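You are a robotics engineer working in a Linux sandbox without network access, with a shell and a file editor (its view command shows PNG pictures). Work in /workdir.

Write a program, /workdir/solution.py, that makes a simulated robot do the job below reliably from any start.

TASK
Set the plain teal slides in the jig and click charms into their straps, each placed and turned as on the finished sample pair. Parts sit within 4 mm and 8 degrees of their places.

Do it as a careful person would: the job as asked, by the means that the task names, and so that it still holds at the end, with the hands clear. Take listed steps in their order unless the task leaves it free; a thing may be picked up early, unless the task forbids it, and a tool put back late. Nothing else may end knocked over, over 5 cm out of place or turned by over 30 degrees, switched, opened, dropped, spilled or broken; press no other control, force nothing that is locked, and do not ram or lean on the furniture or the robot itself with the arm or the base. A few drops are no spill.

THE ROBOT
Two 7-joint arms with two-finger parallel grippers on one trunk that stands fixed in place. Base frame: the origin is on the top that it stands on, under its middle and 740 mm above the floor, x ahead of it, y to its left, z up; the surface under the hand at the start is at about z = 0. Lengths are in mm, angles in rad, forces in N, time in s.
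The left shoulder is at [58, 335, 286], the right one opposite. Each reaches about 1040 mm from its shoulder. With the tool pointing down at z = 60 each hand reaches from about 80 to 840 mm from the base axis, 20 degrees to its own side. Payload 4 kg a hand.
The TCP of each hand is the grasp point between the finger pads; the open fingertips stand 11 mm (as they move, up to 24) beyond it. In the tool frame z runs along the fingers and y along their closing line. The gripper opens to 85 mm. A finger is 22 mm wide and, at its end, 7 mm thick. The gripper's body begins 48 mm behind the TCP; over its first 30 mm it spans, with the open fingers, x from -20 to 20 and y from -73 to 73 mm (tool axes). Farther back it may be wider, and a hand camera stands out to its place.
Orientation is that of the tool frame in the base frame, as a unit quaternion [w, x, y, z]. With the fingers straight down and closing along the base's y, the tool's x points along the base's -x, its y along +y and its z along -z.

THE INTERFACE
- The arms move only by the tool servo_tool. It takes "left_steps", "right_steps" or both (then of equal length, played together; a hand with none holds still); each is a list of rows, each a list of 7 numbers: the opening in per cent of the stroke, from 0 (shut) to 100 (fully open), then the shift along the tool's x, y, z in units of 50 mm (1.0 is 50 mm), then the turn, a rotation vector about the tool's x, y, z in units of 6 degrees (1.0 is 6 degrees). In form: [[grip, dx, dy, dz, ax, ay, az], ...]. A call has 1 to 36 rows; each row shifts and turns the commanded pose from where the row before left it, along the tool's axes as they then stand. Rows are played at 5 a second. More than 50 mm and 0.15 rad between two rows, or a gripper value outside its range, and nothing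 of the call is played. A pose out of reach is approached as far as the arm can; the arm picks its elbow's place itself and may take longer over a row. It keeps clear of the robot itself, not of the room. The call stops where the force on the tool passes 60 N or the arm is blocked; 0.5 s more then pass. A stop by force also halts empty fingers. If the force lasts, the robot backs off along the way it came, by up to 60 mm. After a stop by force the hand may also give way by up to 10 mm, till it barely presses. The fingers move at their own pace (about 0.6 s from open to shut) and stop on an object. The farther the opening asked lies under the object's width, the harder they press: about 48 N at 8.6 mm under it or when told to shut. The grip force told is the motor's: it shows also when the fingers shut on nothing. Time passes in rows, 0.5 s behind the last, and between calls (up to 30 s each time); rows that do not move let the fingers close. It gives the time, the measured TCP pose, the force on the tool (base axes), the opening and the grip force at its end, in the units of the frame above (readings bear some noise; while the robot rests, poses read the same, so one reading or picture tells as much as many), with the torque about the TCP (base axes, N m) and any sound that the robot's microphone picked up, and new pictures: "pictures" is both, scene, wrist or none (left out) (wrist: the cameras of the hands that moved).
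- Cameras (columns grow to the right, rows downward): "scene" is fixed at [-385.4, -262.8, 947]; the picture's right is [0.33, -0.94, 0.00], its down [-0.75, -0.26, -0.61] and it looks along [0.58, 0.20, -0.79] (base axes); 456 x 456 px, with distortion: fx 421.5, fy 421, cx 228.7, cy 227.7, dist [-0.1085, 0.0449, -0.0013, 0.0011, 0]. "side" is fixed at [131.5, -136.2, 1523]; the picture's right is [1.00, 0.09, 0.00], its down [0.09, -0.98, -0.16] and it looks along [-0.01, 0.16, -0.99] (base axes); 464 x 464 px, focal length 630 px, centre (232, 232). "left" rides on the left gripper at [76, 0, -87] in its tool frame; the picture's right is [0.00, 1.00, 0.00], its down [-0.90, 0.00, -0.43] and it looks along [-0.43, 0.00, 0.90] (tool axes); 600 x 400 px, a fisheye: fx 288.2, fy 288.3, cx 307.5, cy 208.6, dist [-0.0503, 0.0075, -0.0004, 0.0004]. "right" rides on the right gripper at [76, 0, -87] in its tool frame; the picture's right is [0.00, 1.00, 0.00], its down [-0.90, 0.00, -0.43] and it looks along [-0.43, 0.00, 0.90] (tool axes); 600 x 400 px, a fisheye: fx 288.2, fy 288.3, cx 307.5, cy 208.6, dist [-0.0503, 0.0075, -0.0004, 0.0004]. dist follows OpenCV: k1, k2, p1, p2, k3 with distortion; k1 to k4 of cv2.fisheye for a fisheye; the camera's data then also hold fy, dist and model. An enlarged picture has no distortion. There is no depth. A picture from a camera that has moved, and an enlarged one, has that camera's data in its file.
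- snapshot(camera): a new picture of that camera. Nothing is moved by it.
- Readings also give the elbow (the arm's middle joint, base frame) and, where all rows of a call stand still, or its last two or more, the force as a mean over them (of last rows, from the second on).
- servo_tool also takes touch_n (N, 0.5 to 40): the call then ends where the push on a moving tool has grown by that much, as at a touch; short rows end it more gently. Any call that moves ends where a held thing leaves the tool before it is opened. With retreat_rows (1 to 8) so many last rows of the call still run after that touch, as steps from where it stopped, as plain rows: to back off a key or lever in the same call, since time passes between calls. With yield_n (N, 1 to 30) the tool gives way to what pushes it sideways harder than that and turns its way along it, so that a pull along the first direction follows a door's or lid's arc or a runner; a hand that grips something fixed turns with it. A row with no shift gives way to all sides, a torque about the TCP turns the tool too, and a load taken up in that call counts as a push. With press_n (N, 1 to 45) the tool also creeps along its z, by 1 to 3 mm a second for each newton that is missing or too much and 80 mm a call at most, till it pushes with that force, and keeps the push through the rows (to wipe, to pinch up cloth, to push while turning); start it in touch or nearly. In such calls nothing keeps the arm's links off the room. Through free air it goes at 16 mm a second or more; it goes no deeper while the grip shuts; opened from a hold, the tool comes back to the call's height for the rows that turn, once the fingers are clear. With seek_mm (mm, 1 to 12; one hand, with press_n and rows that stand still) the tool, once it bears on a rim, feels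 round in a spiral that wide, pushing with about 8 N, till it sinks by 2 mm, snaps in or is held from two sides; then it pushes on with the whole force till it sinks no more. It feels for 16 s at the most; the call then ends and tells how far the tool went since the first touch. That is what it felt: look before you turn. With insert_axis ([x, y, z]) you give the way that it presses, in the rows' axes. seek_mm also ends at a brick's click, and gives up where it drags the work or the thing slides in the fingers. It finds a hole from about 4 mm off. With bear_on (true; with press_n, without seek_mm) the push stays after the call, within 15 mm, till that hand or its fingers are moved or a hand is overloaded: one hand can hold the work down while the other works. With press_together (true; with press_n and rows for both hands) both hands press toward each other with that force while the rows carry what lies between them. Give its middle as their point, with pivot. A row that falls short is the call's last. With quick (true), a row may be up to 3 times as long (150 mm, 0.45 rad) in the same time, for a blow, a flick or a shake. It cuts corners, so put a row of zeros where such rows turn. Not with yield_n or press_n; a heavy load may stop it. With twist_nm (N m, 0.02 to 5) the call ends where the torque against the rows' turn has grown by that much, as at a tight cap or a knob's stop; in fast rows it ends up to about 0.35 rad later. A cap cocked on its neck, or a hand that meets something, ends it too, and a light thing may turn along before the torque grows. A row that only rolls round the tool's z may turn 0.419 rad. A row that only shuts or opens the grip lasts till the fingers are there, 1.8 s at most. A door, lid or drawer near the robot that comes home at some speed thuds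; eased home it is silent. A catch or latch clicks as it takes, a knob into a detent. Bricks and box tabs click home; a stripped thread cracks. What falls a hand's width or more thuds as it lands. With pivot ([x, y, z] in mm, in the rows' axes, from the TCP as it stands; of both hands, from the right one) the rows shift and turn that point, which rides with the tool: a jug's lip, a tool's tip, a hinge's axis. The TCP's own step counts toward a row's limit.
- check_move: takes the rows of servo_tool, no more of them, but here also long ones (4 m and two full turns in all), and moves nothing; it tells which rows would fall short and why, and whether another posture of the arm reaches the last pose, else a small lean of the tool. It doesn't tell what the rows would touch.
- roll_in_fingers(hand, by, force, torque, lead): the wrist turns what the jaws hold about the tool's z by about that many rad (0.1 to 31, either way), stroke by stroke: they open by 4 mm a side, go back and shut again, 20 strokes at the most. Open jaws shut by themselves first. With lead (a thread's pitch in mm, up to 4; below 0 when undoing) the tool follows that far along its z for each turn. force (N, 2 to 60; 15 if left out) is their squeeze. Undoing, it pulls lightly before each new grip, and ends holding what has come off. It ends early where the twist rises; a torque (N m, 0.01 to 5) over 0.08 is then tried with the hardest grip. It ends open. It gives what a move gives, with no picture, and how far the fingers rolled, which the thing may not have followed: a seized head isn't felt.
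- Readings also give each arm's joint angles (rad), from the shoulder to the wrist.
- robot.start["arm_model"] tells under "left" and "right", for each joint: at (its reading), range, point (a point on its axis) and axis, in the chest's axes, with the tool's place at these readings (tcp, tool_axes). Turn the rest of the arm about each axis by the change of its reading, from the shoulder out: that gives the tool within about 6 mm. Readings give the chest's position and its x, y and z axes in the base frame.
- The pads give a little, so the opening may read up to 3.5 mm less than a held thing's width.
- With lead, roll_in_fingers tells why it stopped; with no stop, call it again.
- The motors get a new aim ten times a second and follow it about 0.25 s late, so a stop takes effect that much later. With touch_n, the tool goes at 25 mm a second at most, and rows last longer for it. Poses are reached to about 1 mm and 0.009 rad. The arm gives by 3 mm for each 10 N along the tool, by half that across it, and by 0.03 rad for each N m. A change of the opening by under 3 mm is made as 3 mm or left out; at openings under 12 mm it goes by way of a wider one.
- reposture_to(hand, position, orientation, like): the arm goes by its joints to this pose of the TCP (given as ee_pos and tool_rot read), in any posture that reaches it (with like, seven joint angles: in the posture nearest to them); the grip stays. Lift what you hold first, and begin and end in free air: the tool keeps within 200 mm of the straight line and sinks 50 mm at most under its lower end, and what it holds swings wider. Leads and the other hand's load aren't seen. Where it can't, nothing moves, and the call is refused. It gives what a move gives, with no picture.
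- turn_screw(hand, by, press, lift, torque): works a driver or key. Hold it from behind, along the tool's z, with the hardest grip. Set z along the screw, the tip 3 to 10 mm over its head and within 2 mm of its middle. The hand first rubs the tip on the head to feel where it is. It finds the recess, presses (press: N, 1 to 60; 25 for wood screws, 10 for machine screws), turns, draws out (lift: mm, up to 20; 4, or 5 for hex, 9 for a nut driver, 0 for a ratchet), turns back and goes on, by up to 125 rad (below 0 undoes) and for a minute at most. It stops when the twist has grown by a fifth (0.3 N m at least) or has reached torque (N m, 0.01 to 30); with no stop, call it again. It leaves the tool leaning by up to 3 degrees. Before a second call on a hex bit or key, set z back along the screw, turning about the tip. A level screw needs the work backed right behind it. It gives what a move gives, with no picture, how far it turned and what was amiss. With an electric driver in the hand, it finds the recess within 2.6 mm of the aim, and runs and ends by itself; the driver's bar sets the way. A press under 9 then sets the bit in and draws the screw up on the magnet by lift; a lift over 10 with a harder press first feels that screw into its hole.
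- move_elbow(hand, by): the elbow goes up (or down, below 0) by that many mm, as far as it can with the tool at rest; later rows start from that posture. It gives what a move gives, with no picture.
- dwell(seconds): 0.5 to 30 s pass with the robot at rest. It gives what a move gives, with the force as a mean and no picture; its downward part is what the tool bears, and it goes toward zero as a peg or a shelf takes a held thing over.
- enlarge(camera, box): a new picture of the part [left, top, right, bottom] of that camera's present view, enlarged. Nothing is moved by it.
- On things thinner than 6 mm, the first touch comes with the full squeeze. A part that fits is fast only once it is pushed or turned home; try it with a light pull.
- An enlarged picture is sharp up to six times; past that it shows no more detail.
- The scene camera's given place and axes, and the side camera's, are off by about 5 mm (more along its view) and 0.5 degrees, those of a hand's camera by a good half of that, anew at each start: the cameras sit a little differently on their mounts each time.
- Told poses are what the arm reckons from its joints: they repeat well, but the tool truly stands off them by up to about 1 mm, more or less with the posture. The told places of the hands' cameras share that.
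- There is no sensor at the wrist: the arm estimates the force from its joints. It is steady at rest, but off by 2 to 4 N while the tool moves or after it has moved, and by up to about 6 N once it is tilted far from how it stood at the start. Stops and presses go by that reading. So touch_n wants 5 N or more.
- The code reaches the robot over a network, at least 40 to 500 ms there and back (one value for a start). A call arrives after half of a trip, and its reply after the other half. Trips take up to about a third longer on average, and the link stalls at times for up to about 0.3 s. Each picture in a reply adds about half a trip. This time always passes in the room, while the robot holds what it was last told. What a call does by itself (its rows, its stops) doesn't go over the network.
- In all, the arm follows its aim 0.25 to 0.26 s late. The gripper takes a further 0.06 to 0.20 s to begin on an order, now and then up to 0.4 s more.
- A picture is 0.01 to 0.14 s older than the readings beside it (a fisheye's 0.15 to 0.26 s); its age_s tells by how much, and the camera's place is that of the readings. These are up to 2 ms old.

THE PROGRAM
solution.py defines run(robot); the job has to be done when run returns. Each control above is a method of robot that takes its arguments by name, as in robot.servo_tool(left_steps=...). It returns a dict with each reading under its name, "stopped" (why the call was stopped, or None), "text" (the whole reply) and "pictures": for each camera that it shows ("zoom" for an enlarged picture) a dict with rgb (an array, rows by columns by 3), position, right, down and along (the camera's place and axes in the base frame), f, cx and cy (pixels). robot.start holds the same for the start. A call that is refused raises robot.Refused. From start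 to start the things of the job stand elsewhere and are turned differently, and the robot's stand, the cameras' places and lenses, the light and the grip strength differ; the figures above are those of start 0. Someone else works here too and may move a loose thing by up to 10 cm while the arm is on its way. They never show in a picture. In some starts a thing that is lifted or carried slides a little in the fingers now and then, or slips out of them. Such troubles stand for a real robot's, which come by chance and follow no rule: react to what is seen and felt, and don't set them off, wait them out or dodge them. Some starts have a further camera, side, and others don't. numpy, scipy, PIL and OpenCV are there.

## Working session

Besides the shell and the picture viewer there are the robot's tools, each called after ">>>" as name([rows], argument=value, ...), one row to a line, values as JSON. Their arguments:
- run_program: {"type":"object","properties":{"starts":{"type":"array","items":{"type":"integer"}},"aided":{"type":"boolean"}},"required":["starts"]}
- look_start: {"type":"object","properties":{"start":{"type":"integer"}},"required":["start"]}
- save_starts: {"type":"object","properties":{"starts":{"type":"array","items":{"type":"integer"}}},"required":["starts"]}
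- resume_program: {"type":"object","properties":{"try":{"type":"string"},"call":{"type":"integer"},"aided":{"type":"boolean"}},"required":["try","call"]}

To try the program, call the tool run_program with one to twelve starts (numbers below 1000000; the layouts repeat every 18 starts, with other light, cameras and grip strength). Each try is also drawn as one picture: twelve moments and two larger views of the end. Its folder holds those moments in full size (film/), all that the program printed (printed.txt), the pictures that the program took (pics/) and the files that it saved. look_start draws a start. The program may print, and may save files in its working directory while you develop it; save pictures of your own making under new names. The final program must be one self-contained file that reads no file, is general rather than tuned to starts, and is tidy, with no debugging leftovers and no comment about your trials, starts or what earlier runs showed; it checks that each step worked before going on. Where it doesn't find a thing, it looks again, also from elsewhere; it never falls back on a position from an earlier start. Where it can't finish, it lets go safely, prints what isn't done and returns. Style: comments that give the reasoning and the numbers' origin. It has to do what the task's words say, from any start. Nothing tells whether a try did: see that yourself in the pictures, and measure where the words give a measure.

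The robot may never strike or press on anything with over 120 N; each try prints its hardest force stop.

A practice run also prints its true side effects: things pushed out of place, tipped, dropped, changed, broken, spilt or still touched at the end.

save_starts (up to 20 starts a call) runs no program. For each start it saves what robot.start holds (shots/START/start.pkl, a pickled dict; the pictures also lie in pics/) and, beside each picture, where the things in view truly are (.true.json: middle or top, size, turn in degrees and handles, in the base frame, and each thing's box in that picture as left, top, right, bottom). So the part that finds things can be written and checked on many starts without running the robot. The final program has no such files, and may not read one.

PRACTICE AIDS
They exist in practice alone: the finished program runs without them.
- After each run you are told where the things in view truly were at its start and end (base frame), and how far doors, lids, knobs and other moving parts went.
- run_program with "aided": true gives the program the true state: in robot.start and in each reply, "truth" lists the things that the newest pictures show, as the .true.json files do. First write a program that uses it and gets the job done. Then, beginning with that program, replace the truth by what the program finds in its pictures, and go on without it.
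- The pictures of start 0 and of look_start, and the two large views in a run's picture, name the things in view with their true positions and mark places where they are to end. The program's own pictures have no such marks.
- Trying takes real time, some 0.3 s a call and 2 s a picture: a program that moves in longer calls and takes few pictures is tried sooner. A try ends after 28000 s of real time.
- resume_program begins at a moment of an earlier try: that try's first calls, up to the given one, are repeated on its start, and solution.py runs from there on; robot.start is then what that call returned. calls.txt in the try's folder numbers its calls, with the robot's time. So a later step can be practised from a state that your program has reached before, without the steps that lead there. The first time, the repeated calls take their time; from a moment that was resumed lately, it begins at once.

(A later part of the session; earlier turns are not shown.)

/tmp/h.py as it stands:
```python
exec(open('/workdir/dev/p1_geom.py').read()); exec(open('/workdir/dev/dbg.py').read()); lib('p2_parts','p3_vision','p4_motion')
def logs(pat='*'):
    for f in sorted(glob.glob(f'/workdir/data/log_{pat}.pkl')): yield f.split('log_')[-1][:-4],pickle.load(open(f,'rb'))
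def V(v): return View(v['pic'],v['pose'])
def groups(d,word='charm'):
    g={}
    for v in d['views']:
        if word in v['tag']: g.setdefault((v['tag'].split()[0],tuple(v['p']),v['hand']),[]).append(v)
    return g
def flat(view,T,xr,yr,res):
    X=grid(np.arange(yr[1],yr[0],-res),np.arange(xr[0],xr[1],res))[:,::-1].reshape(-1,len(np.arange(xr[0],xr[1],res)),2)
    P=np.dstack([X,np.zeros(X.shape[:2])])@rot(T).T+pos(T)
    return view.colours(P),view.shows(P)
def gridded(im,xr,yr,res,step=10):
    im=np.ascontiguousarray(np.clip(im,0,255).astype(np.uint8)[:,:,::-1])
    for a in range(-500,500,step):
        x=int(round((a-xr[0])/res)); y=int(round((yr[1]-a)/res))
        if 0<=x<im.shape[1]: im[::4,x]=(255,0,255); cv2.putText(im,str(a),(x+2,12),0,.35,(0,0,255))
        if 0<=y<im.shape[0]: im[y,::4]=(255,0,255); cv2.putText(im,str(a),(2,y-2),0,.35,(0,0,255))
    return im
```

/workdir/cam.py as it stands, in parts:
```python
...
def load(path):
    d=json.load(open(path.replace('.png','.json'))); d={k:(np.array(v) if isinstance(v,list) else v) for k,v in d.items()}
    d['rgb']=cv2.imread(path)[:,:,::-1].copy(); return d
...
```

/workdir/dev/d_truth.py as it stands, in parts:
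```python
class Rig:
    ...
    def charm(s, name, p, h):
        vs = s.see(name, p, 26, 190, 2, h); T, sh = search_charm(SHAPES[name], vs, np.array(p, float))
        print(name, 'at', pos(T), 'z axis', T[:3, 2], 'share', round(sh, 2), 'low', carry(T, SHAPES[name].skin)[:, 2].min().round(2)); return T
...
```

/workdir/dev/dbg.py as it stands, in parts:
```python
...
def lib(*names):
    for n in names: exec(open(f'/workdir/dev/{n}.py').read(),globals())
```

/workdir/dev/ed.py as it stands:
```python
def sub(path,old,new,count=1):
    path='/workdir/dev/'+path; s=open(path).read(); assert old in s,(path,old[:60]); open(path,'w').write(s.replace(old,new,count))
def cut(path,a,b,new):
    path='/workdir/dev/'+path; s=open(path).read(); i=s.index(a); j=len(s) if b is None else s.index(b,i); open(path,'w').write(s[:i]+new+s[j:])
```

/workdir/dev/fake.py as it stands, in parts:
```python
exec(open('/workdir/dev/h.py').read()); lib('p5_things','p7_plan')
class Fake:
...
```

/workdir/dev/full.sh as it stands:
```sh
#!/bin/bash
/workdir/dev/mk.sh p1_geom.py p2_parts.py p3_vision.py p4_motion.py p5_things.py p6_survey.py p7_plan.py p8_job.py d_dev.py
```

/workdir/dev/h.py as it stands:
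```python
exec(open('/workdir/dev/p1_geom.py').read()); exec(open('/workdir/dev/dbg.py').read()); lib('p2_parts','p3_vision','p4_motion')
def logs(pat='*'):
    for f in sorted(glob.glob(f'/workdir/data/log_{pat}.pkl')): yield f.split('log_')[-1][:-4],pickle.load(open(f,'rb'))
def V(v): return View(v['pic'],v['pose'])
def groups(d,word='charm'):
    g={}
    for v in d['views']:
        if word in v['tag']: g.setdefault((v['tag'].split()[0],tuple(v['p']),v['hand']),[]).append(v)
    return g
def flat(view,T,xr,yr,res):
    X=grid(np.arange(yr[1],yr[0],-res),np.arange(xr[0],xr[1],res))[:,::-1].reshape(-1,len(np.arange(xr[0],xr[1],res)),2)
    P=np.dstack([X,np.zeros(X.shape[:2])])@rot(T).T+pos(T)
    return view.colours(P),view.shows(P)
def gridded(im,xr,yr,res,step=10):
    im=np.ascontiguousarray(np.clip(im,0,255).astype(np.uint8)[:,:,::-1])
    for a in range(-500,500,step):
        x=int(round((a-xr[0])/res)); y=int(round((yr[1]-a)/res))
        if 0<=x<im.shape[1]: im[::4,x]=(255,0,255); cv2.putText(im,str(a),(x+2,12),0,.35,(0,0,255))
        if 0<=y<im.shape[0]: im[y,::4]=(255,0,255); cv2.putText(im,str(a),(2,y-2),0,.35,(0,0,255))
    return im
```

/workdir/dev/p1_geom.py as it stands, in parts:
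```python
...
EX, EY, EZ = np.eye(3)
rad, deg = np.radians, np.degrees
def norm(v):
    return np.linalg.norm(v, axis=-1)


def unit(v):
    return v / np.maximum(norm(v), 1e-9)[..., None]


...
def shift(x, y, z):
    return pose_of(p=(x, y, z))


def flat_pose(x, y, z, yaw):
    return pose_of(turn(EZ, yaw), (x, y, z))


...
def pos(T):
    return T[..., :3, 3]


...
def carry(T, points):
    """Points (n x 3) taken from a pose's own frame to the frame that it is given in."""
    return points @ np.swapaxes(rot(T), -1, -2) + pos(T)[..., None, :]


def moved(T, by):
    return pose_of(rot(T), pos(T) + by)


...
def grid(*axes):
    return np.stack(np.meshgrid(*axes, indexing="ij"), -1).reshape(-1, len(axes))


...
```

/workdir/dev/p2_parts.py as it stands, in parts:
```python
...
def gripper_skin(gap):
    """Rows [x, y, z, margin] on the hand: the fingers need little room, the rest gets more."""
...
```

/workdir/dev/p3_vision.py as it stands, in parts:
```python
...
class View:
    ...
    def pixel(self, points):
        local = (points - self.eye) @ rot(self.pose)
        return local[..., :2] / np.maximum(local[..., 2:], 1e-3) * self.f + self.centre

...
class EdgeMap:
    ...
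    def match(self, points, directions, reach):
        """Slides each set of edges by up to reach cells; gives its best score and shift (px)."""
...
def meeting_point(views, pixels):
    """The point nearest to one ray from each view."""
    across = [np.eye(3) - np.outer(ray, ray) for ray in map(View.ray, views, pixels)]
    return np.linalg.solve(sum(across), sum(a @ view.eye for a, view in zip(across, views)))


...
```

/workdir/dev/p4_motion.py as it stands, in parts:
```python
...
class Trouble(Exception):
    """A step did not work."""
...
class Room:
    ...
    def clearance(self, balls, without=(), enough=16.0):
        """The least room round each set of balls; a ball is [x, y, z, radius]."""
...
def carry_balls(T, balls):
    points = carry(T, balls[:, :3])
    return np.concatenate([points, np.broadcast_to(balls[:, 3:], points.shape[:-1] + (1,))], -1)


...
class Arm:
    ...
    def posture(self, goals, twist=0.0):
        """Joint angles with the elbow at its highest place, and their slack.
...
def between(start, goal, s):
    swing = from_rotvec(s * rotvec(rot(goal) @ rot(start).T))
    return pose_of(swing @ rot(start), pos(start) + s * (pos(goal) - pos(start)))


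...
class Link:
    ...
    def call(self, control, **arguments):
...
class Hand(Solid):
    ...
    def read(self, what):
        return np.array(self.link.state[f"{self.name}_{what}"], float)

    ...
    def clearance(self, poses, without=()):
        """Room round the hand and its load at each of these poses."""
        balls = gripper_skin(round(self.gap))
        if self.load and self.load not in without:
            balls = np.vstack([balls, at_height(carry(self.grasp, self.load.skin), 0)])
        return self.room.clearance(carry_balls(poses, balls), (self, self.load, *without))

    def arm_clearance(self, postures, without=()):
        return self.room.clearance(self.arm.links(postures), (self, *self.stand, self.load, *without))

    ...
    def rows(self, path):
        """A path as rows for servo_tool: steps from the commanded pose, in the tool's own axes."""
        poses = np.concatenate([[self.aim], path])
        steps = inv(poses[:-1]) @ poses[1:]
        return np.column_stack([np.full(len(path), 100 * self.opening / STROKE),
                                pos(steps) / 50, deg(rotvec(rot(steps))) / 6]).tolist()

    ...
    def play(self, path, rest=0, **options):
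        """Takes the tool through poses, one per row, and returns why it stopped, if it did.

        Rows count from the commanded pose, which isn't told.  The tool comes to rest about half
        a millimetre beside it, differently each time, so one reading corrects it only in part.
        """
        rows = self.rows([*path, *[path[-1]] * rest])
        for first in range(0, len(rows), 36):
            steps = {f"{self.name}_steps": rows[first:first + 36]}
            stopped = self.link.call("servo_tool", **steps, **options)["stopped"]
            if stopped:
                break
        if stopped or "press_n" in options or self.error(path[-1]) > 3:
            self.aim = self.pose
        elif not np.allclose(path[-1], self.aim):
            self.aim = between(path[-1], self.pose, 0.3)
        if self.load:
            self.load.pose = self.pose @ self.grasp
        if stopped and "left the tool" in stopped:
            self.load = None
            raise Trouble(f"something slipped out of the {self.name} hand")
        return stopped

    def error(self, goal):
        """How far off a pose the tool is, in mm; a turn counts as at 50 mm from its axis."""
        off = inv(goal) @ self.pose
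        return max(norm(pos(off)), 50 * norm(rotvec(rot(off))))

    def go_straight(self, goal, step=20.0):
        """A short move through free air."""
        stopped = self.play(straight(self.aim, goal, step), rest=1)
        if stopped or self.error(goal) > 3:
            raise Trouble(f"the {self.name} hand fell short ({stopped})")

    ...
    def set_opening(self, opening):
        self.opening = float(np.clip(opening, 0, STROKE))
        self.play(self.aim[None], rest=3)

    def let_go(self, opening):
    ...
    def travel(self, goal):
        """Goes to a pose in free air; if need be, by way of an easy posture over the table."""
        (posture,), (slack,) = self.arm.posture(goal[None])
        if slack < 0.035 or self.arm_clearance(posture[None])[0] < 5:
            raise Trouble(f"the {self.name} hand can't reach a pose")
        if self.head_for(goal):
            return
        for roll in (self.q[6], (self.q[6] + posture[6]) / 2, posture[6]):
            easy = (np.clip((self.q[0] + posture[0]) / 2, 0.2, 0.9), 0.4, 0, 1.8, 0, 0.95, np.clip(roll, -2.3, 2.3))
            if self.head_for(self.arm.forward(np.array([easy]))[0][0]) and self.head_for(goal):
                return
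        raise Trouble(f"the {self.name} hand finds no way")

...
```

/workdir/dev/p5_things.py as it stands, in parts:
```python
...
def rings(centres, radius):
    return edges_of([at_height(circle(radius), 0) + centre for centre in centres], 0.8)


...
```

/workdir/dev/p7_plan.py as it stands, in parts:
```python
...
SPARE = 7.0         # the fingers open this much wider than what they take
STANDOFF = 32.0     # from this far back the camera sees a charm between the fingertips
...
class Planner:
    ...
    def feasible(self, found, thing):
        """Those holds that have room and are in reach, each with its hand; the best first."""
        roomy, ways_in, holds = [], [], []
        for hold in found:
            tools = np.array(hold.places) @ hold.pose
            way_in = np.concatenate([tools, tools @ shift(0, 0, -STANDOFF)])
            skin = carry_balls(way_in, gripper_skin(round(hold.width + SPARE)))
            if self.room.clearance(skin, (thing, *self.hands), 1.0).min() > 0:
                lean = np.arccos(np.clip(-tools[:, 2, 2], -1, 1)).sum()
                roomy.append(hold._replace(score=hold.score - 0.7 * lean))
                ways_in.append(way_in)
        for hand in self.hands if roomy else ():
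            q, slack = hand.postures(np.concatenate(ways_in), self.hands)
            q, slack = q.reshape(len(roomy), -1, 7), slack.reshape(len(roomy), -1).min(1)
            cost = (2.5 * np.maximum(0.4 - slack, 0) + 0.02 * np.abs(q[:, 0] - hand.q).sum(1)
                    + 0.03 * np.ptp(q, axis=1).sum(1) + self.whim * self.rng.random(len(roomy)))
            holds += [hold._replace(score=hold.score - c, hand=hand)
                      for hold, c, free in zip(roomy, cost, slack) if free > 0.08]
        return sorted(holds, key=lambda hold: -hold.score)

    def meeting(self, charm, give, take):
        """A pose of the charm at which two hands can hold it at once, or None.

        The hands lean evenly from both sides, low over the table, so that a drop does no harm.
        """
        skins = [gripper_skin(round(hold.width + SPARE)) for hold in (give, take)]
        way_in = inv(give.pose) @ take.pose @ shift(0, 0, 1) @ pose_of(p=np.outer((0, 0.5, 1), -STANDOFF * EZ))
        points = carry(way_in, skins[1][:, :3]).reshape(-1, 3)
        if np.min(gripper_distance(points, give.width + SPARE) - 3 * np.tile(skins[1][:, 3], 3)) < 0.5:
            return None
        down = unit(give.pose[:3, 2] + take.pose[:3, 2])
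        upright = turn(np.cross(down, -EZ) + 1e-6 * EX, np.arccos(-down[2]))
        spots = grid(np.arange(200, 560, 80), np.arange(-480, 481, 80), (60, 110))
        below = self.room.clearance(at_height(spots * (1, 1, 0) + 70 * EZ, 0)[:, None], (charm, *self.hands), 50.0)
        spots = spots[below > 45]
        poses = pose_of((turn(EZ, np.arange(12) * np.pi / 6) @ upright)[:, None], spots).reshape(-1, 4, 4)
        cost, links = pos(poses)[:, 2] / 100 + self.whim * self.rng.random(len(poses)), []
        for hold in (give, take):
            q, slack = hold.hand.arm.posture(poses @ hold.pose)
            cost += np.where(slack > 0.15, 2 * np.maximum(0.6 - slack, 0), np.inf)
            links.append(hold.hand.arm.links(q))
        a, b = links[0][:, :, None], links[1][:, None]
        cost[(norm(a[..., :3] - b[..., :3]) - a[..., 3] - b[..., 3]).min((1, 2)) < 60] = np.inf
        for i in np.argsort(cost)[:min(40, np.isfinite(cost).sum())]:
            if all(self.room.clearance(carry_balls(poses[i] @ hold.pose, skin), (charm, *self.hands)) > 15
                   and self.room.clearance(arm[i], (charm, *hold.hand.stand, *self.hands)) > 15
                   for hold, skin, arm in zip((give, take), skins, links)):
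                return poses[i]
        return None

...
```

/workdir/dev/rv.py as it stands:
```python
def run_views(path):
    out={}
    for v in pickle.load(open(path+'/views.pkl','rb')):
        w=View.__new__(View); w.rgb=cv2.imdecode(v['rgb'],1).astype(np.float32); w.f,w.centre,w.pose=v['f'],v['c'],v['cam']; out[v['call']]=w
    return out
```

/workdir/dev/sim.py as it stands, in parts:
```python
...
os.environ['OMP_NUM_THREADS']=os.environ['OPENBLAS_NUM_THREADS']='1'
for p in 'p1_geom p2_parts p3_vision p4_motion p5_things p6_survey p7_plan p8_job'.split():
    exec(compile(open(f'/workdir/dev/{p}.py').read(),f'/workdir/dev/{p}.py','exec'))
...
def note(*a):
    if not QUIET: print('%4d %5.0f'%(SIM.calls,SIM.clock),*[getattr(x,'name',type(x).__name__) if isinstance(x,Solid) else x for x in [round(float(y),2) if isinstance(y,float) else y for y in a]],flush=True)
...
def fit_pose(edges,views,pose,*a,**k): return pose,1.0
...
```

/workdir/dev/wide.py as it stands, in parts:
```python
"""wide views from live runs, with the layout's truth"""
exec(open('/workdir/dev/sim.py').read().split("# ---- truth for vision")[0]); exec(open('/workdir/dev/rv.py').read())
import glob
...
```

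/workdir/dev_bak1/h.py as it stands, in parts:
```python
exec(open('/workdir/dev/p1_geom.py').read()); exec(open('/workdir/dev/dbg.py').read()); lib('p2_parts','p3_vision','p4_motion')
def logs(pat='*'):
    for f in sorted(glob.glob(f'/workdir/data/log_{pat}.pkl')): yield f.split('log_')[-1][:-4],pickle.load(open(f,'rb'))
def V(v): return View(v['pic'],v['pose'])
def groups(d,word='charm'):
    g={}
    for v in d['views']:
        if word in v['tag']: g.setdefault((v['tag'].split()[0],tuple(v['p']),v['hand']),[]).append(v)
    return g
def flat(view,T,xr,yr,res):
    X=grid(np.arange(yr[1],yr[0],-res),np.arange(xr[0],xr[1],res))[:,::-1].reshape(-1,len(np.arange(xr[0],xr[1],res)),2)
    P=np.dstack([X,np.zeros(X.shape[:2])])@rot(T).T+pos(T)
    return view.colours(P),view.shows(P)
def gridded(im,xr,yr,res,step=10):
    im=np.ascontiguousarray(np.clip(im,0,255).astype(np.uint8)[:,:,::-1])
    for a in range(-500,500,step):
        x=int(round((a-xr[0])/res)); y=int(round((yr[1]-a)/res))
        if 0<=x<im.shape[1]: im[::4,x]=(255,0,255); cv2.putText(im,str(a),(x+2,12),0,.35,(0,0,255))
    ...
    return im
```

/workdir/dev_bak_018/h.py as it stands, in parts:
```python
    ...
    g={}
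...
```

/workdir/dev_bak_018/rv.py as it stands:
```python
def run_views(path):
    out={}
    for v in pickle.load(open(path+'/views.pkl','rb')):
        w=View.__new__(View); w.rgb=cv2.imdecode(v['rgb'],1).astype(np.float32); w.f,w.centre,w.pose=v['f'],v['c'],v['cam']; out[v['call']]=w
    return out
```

View /tmp/a.png

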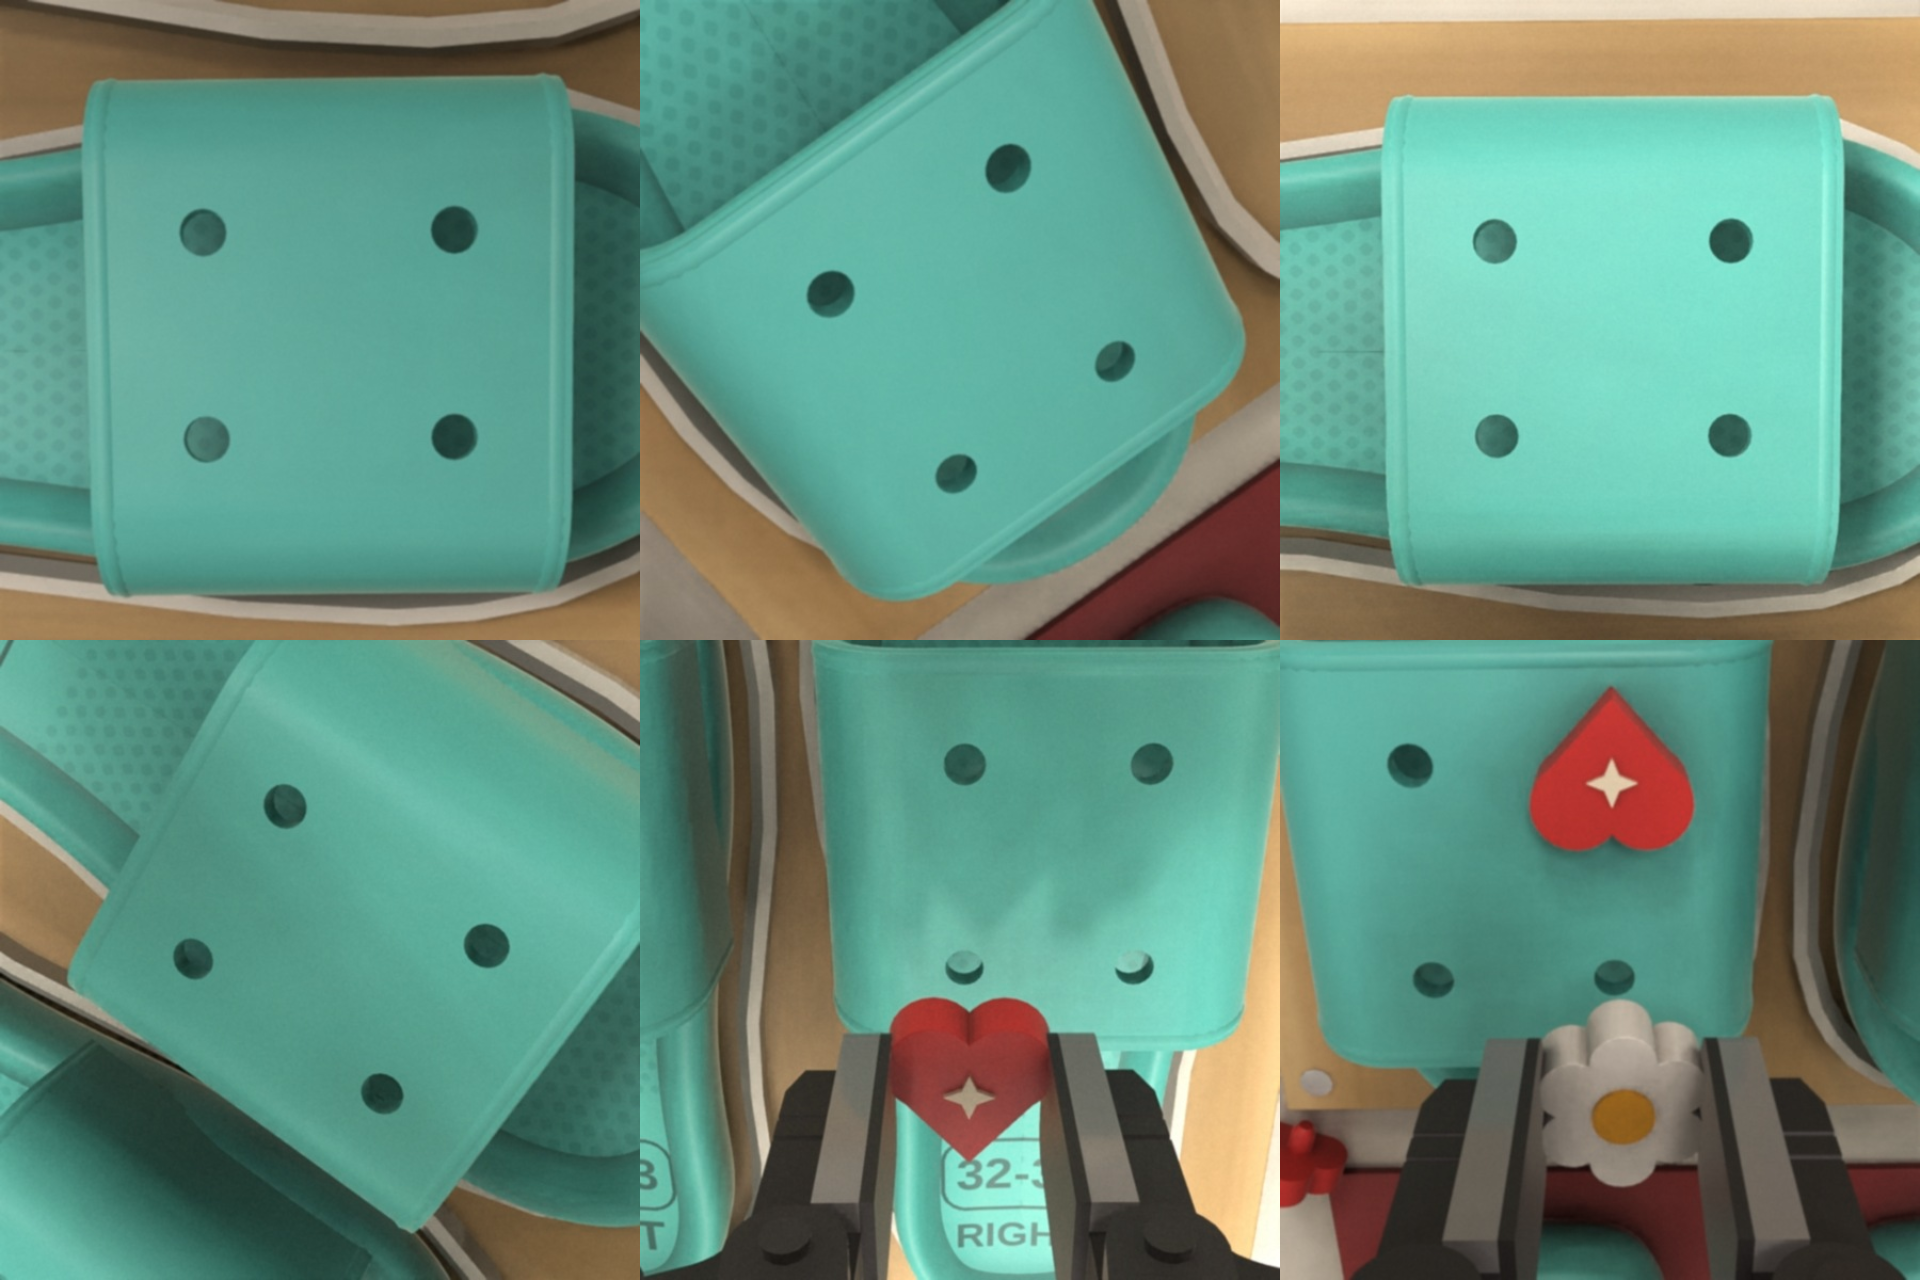

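```bash
cd /workdir && cat > /tmp/t2.py <<'E'
exec(open('/workdir/dev/h.py').read()); exec(open('/workdir/dev/rv.py').read()); lib('p5_things')
import re
JJ={0:(310,45),7:(310,245),2:(310,145),5:(260,-105),12:(260,-155),14:(310,-55)}
for s,J in JJ.items():
    vs=run_views(f'runs/019_start{s}'); calls=sorted(vs); side=None
    for l in open(f'runs/019_start{s}/printed.txt'):
        if 'take right slide' in l: side=-1
        if 'take left slide' in l: side=1
        m=re.match(r'\s*(\d+)\s+\d+ seated',l)
        if not m: continue
        c=int(m[1]); i=calls.index(c); pair=[vs[calls[i-1]],vs[c]]
        R=rings(HOLES,HOLE_RADIUS); P0=flat_pose(J[0],J[1]+53*side,9,0)
        one=[max((fit_pose(lambda *_:R,[v],moved(P0,(a,b,0)),(2.5,1.5,1,.6,.5),(20,(1e-3,1e-3,.1))) for a,b in grid((-3,0,3),(-3,0,3))),key=lambda f:f[1]) for v in pair]
        mids=[carry(f[0],HOLES).mean(0) for f in one]
        P=meeting_point(pair,[v.pixel(q) for v,q in zip(pair,mids)])
        miss=sum(norm(np.cross(P-v.eye,unit(q-v.eye))) for v,q in zip(pair,mids))
        c0=carry(P0,HOLES).mean(0)
        print(s,c,[round(f[1],2) for f in one],'tri',P-c0,'miss %.1f'%miss,'single',mids[0]-c0,mids[1]-c0,[round(float(deg(np.arccos(unit(v.eye-c0)[2])))) for v in pair])
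E
python /tmp/t2.py
```

```text
0 152 [np.float64(1.0), np.float64(1.0)] tri [-1.99  1.15 -1.29] miss 0.3 single [-1.89  1.3  -1.04] [-1.96  0.97 -0.96] [7, 23]
0 177 [np.float64(1.0), np.float64(1.0)] tri [-1.77  0.86 -0.54] miss 0.1 single [-1.84  0.99 -1.59] [-1.98  0.38 -1.52] [5, 28]
7 147 [np.float64(1.0), np.float64(1.0)] tri [ 0.32  1.05 -0.89] miss 1.8 single [ 0.41  0.19 -1.13] [ 0.14  1.91 -0.69] [3, 30]
7 171 [np.float64(1.0), np.float64(1.0)] tri [ 0.4   0.72 -1.23] miss 0.5 single [ 0.63  0.66 -0.87] [ 0.2   0.93 -0.86] [3, 25]
2 160 [np.float64(1.0), np.float64(1.0)] tri [-0.1   1.47  0.16] miss 0.0 single [-0.1   1.29 -1.68] [-1.16  0.99 -1.88] [7, 30]
2 187 [np.float64(1.0), np.float64(1.0)] tri [-1.3   0.24 -1.76] miss 0.1 single [-1.33  0.27 -1.5 ] [-1.2   0.05 -1.21] [7, 21]
5 176 [np.float64(1.0), np.float64(1.0)] tri [-1.05 -1.47 -0.79] miss 0.4 single [-1.08 -1.53 -2.08] [-1.56 -1.04 -1.82] [7, 29]
5 198 [np.float64(1.0), np.float64(1.0)] tri [-0.24 -0.17  0.08] miss 0.3 single [-0.26 -0.12 -1.37] [-0.98  0.29 -1.35] [7, 30]
12 155 [np.float64(1.0), np.float64(1.0)] tri [-1.82 -0.69 -1.87] miss 0.1 single [-1.83 -0.77 -1.66] [-1.57 -0.72 -1.41] [6, 30]
12 179 [np.float64(1.0), np.float64(1.0)] tri [-2.47 -0.01 -0.79] miss 1.2 single [-1.9   0.38 -1.64] [-2.67 -0.79 -2.28] [8, 24]
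12 203 [np.float64(1.0), np.float64(1.0)] tri [ 1.36 -0.97 -1.96] miss 0.5 single [ 1.3  -0.78 -1.57] [ 1.59 -1.16 -1.74] [7, 30]
14 292 [np.float64(1.0), np.float64(1.0)] tri [-0.48  0.51  1.34] miss 0.4 single [-0.44  0.12 -0.72] [-1.79  0.17 -1.1 ] [6, 29]
14 316 [np.float64(1.0), np.float64(1.0)] tri [ 1.2  -0.31  0.82] miss 0.0 single [ 1.21 -0.47 -0.62] [ 0.22 -0.68 -1.03] [6, 30]
```

```bash
cd /workdir && cat > /tmp/e1.py <<'E'
exec(open('/workdir/dev/ed.py').read())
cut('p4_motion.py','''        rows = self.rows([*path, *[path[-1]] * rest])''','''    def error(self, goal):''','''        rows, moves = self.rows([*path, *[path[-1]] * rest]), not np.allclose(path[-1], self.aim)
        for first in range(0, len(rows), 36):
            steps = {f"{self.name}_steps": rows[first:first + 36]}
            stopped = self.link.call("servo_tool", **steps, **options)["stopped"]
            if stopped:
                break
        if stopped or "press_n" in options or (moves and self.error(path[-1]) > 3):
            self.aim = self.pose
        elif moves:
            self.aim = between(path[-1], self.pose, 0.3)
        if self.load:
            self.load.pose = self.pose @ self.grasp
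            if f"({self.name} hand): the held thing left" in str(stopped):
                self.load = None
                raise Trouble(f"something slipped out of the {self.name} hand")
        return stopped

''')
sub('p4_motion.py','if stopped or self.error(goal) > 3:','if stopped or self.error(goal) > 5:')
sub('p4_motion.py','''        self.opening = float(np.clip(opening, 0, STROKE))
        self.play(self.aim[None], rest=3)
''','''        """Foam that gives between the fingers can end the call early; then it is repeated."""
        self.opening = float(np.clip(opening, 0, STROKE))
        if self.play(self.aim[None], rest=3):
            self.play(self.aim[None], rest=3)
''')
sub('p4_motion.py','''            raise Trouble(f"the {self.name} hand can't reach a pose")''','''            note("unreachable", pos(goal), goal[:3, 2], posture, slack, self.arm_clearance(posture[None]))
            raise Trouble(f"the {self.name} hand can't reach a pose")''')
# feasible: lifted poses too
cut('p7_plan.py','''        roomy, ways_in, holds = [], [], []''','''        for hand in self.hands if roomy else ():''','''        roomy, ways_in, holds = [], [], []
        for hold in found:
            tools = np.array(hold.places) @ hold.pose
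            way_in = np.concatenate([tools, tools @ shift(0, 0, -STANDOFF)])
            skin = carry_balls(way_in, gripper_skin(round(hold.width + SPARE)))
            if self.room.clearance(skin, (thing, *self.hands), 1.0).min() > 0:
                lean = np.arccos(np.clip(-tools[:, 2, 2], -1, 1)).sum()
                roomy.append(hold._replace(score=hold.score - 0.7 * lean))
                ways_in.append(np.concatenate([way_in, moved(tools, STANDOFF * EZ)]))
''')
sub('p7_plan.py','''        cost, links = pos(poses)[:, 2] / 100 + self.whim * self.rng.random(len(poses)), []
''','''        cost = pos(poses)[:, 2] / 100 + norm(pos(poses) - pos(charm.pose)) / 250
        cost, links = cost + self.whim * self.rng.random(len(poses)), []
''')
sub('p7_plan.py','''        The hands lean evenly from both sides, low over the table, so that a drop does no harm.
''','''        The hands lean evenly from both sides.  A hold on the thin peg is the least sure one, so
        they meet near the charm and low over the table, where a drop does no harm.
''')
E
python /tmp/e1.py; sed -n 1,60p runs/019_start14/calls.txt | cut -c1-200 | head -20
```

```text
1 0.2 s snapshot
2 0.8 s snapshot
3 1.5 s check_move
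4 4.7 s servo_tool
5 10.7 s reposture_to
6 11.1 s enlarge
7 12.3 s enlarge
8 13.6 s check_move
9 16.9 s servo_tool
10 17.2 s enlarge
11 18.6 s check_move
12 20.1 s servo_tool
13 20.4 s enlarge
14 23.2 s check_move
15 25.3 s servo_tool
16 25.7 s enlarge
17 27.1 s check_move
18 29.6 s servo_tool
19 29.9 s enlarge
20 31.4 s check_move
```

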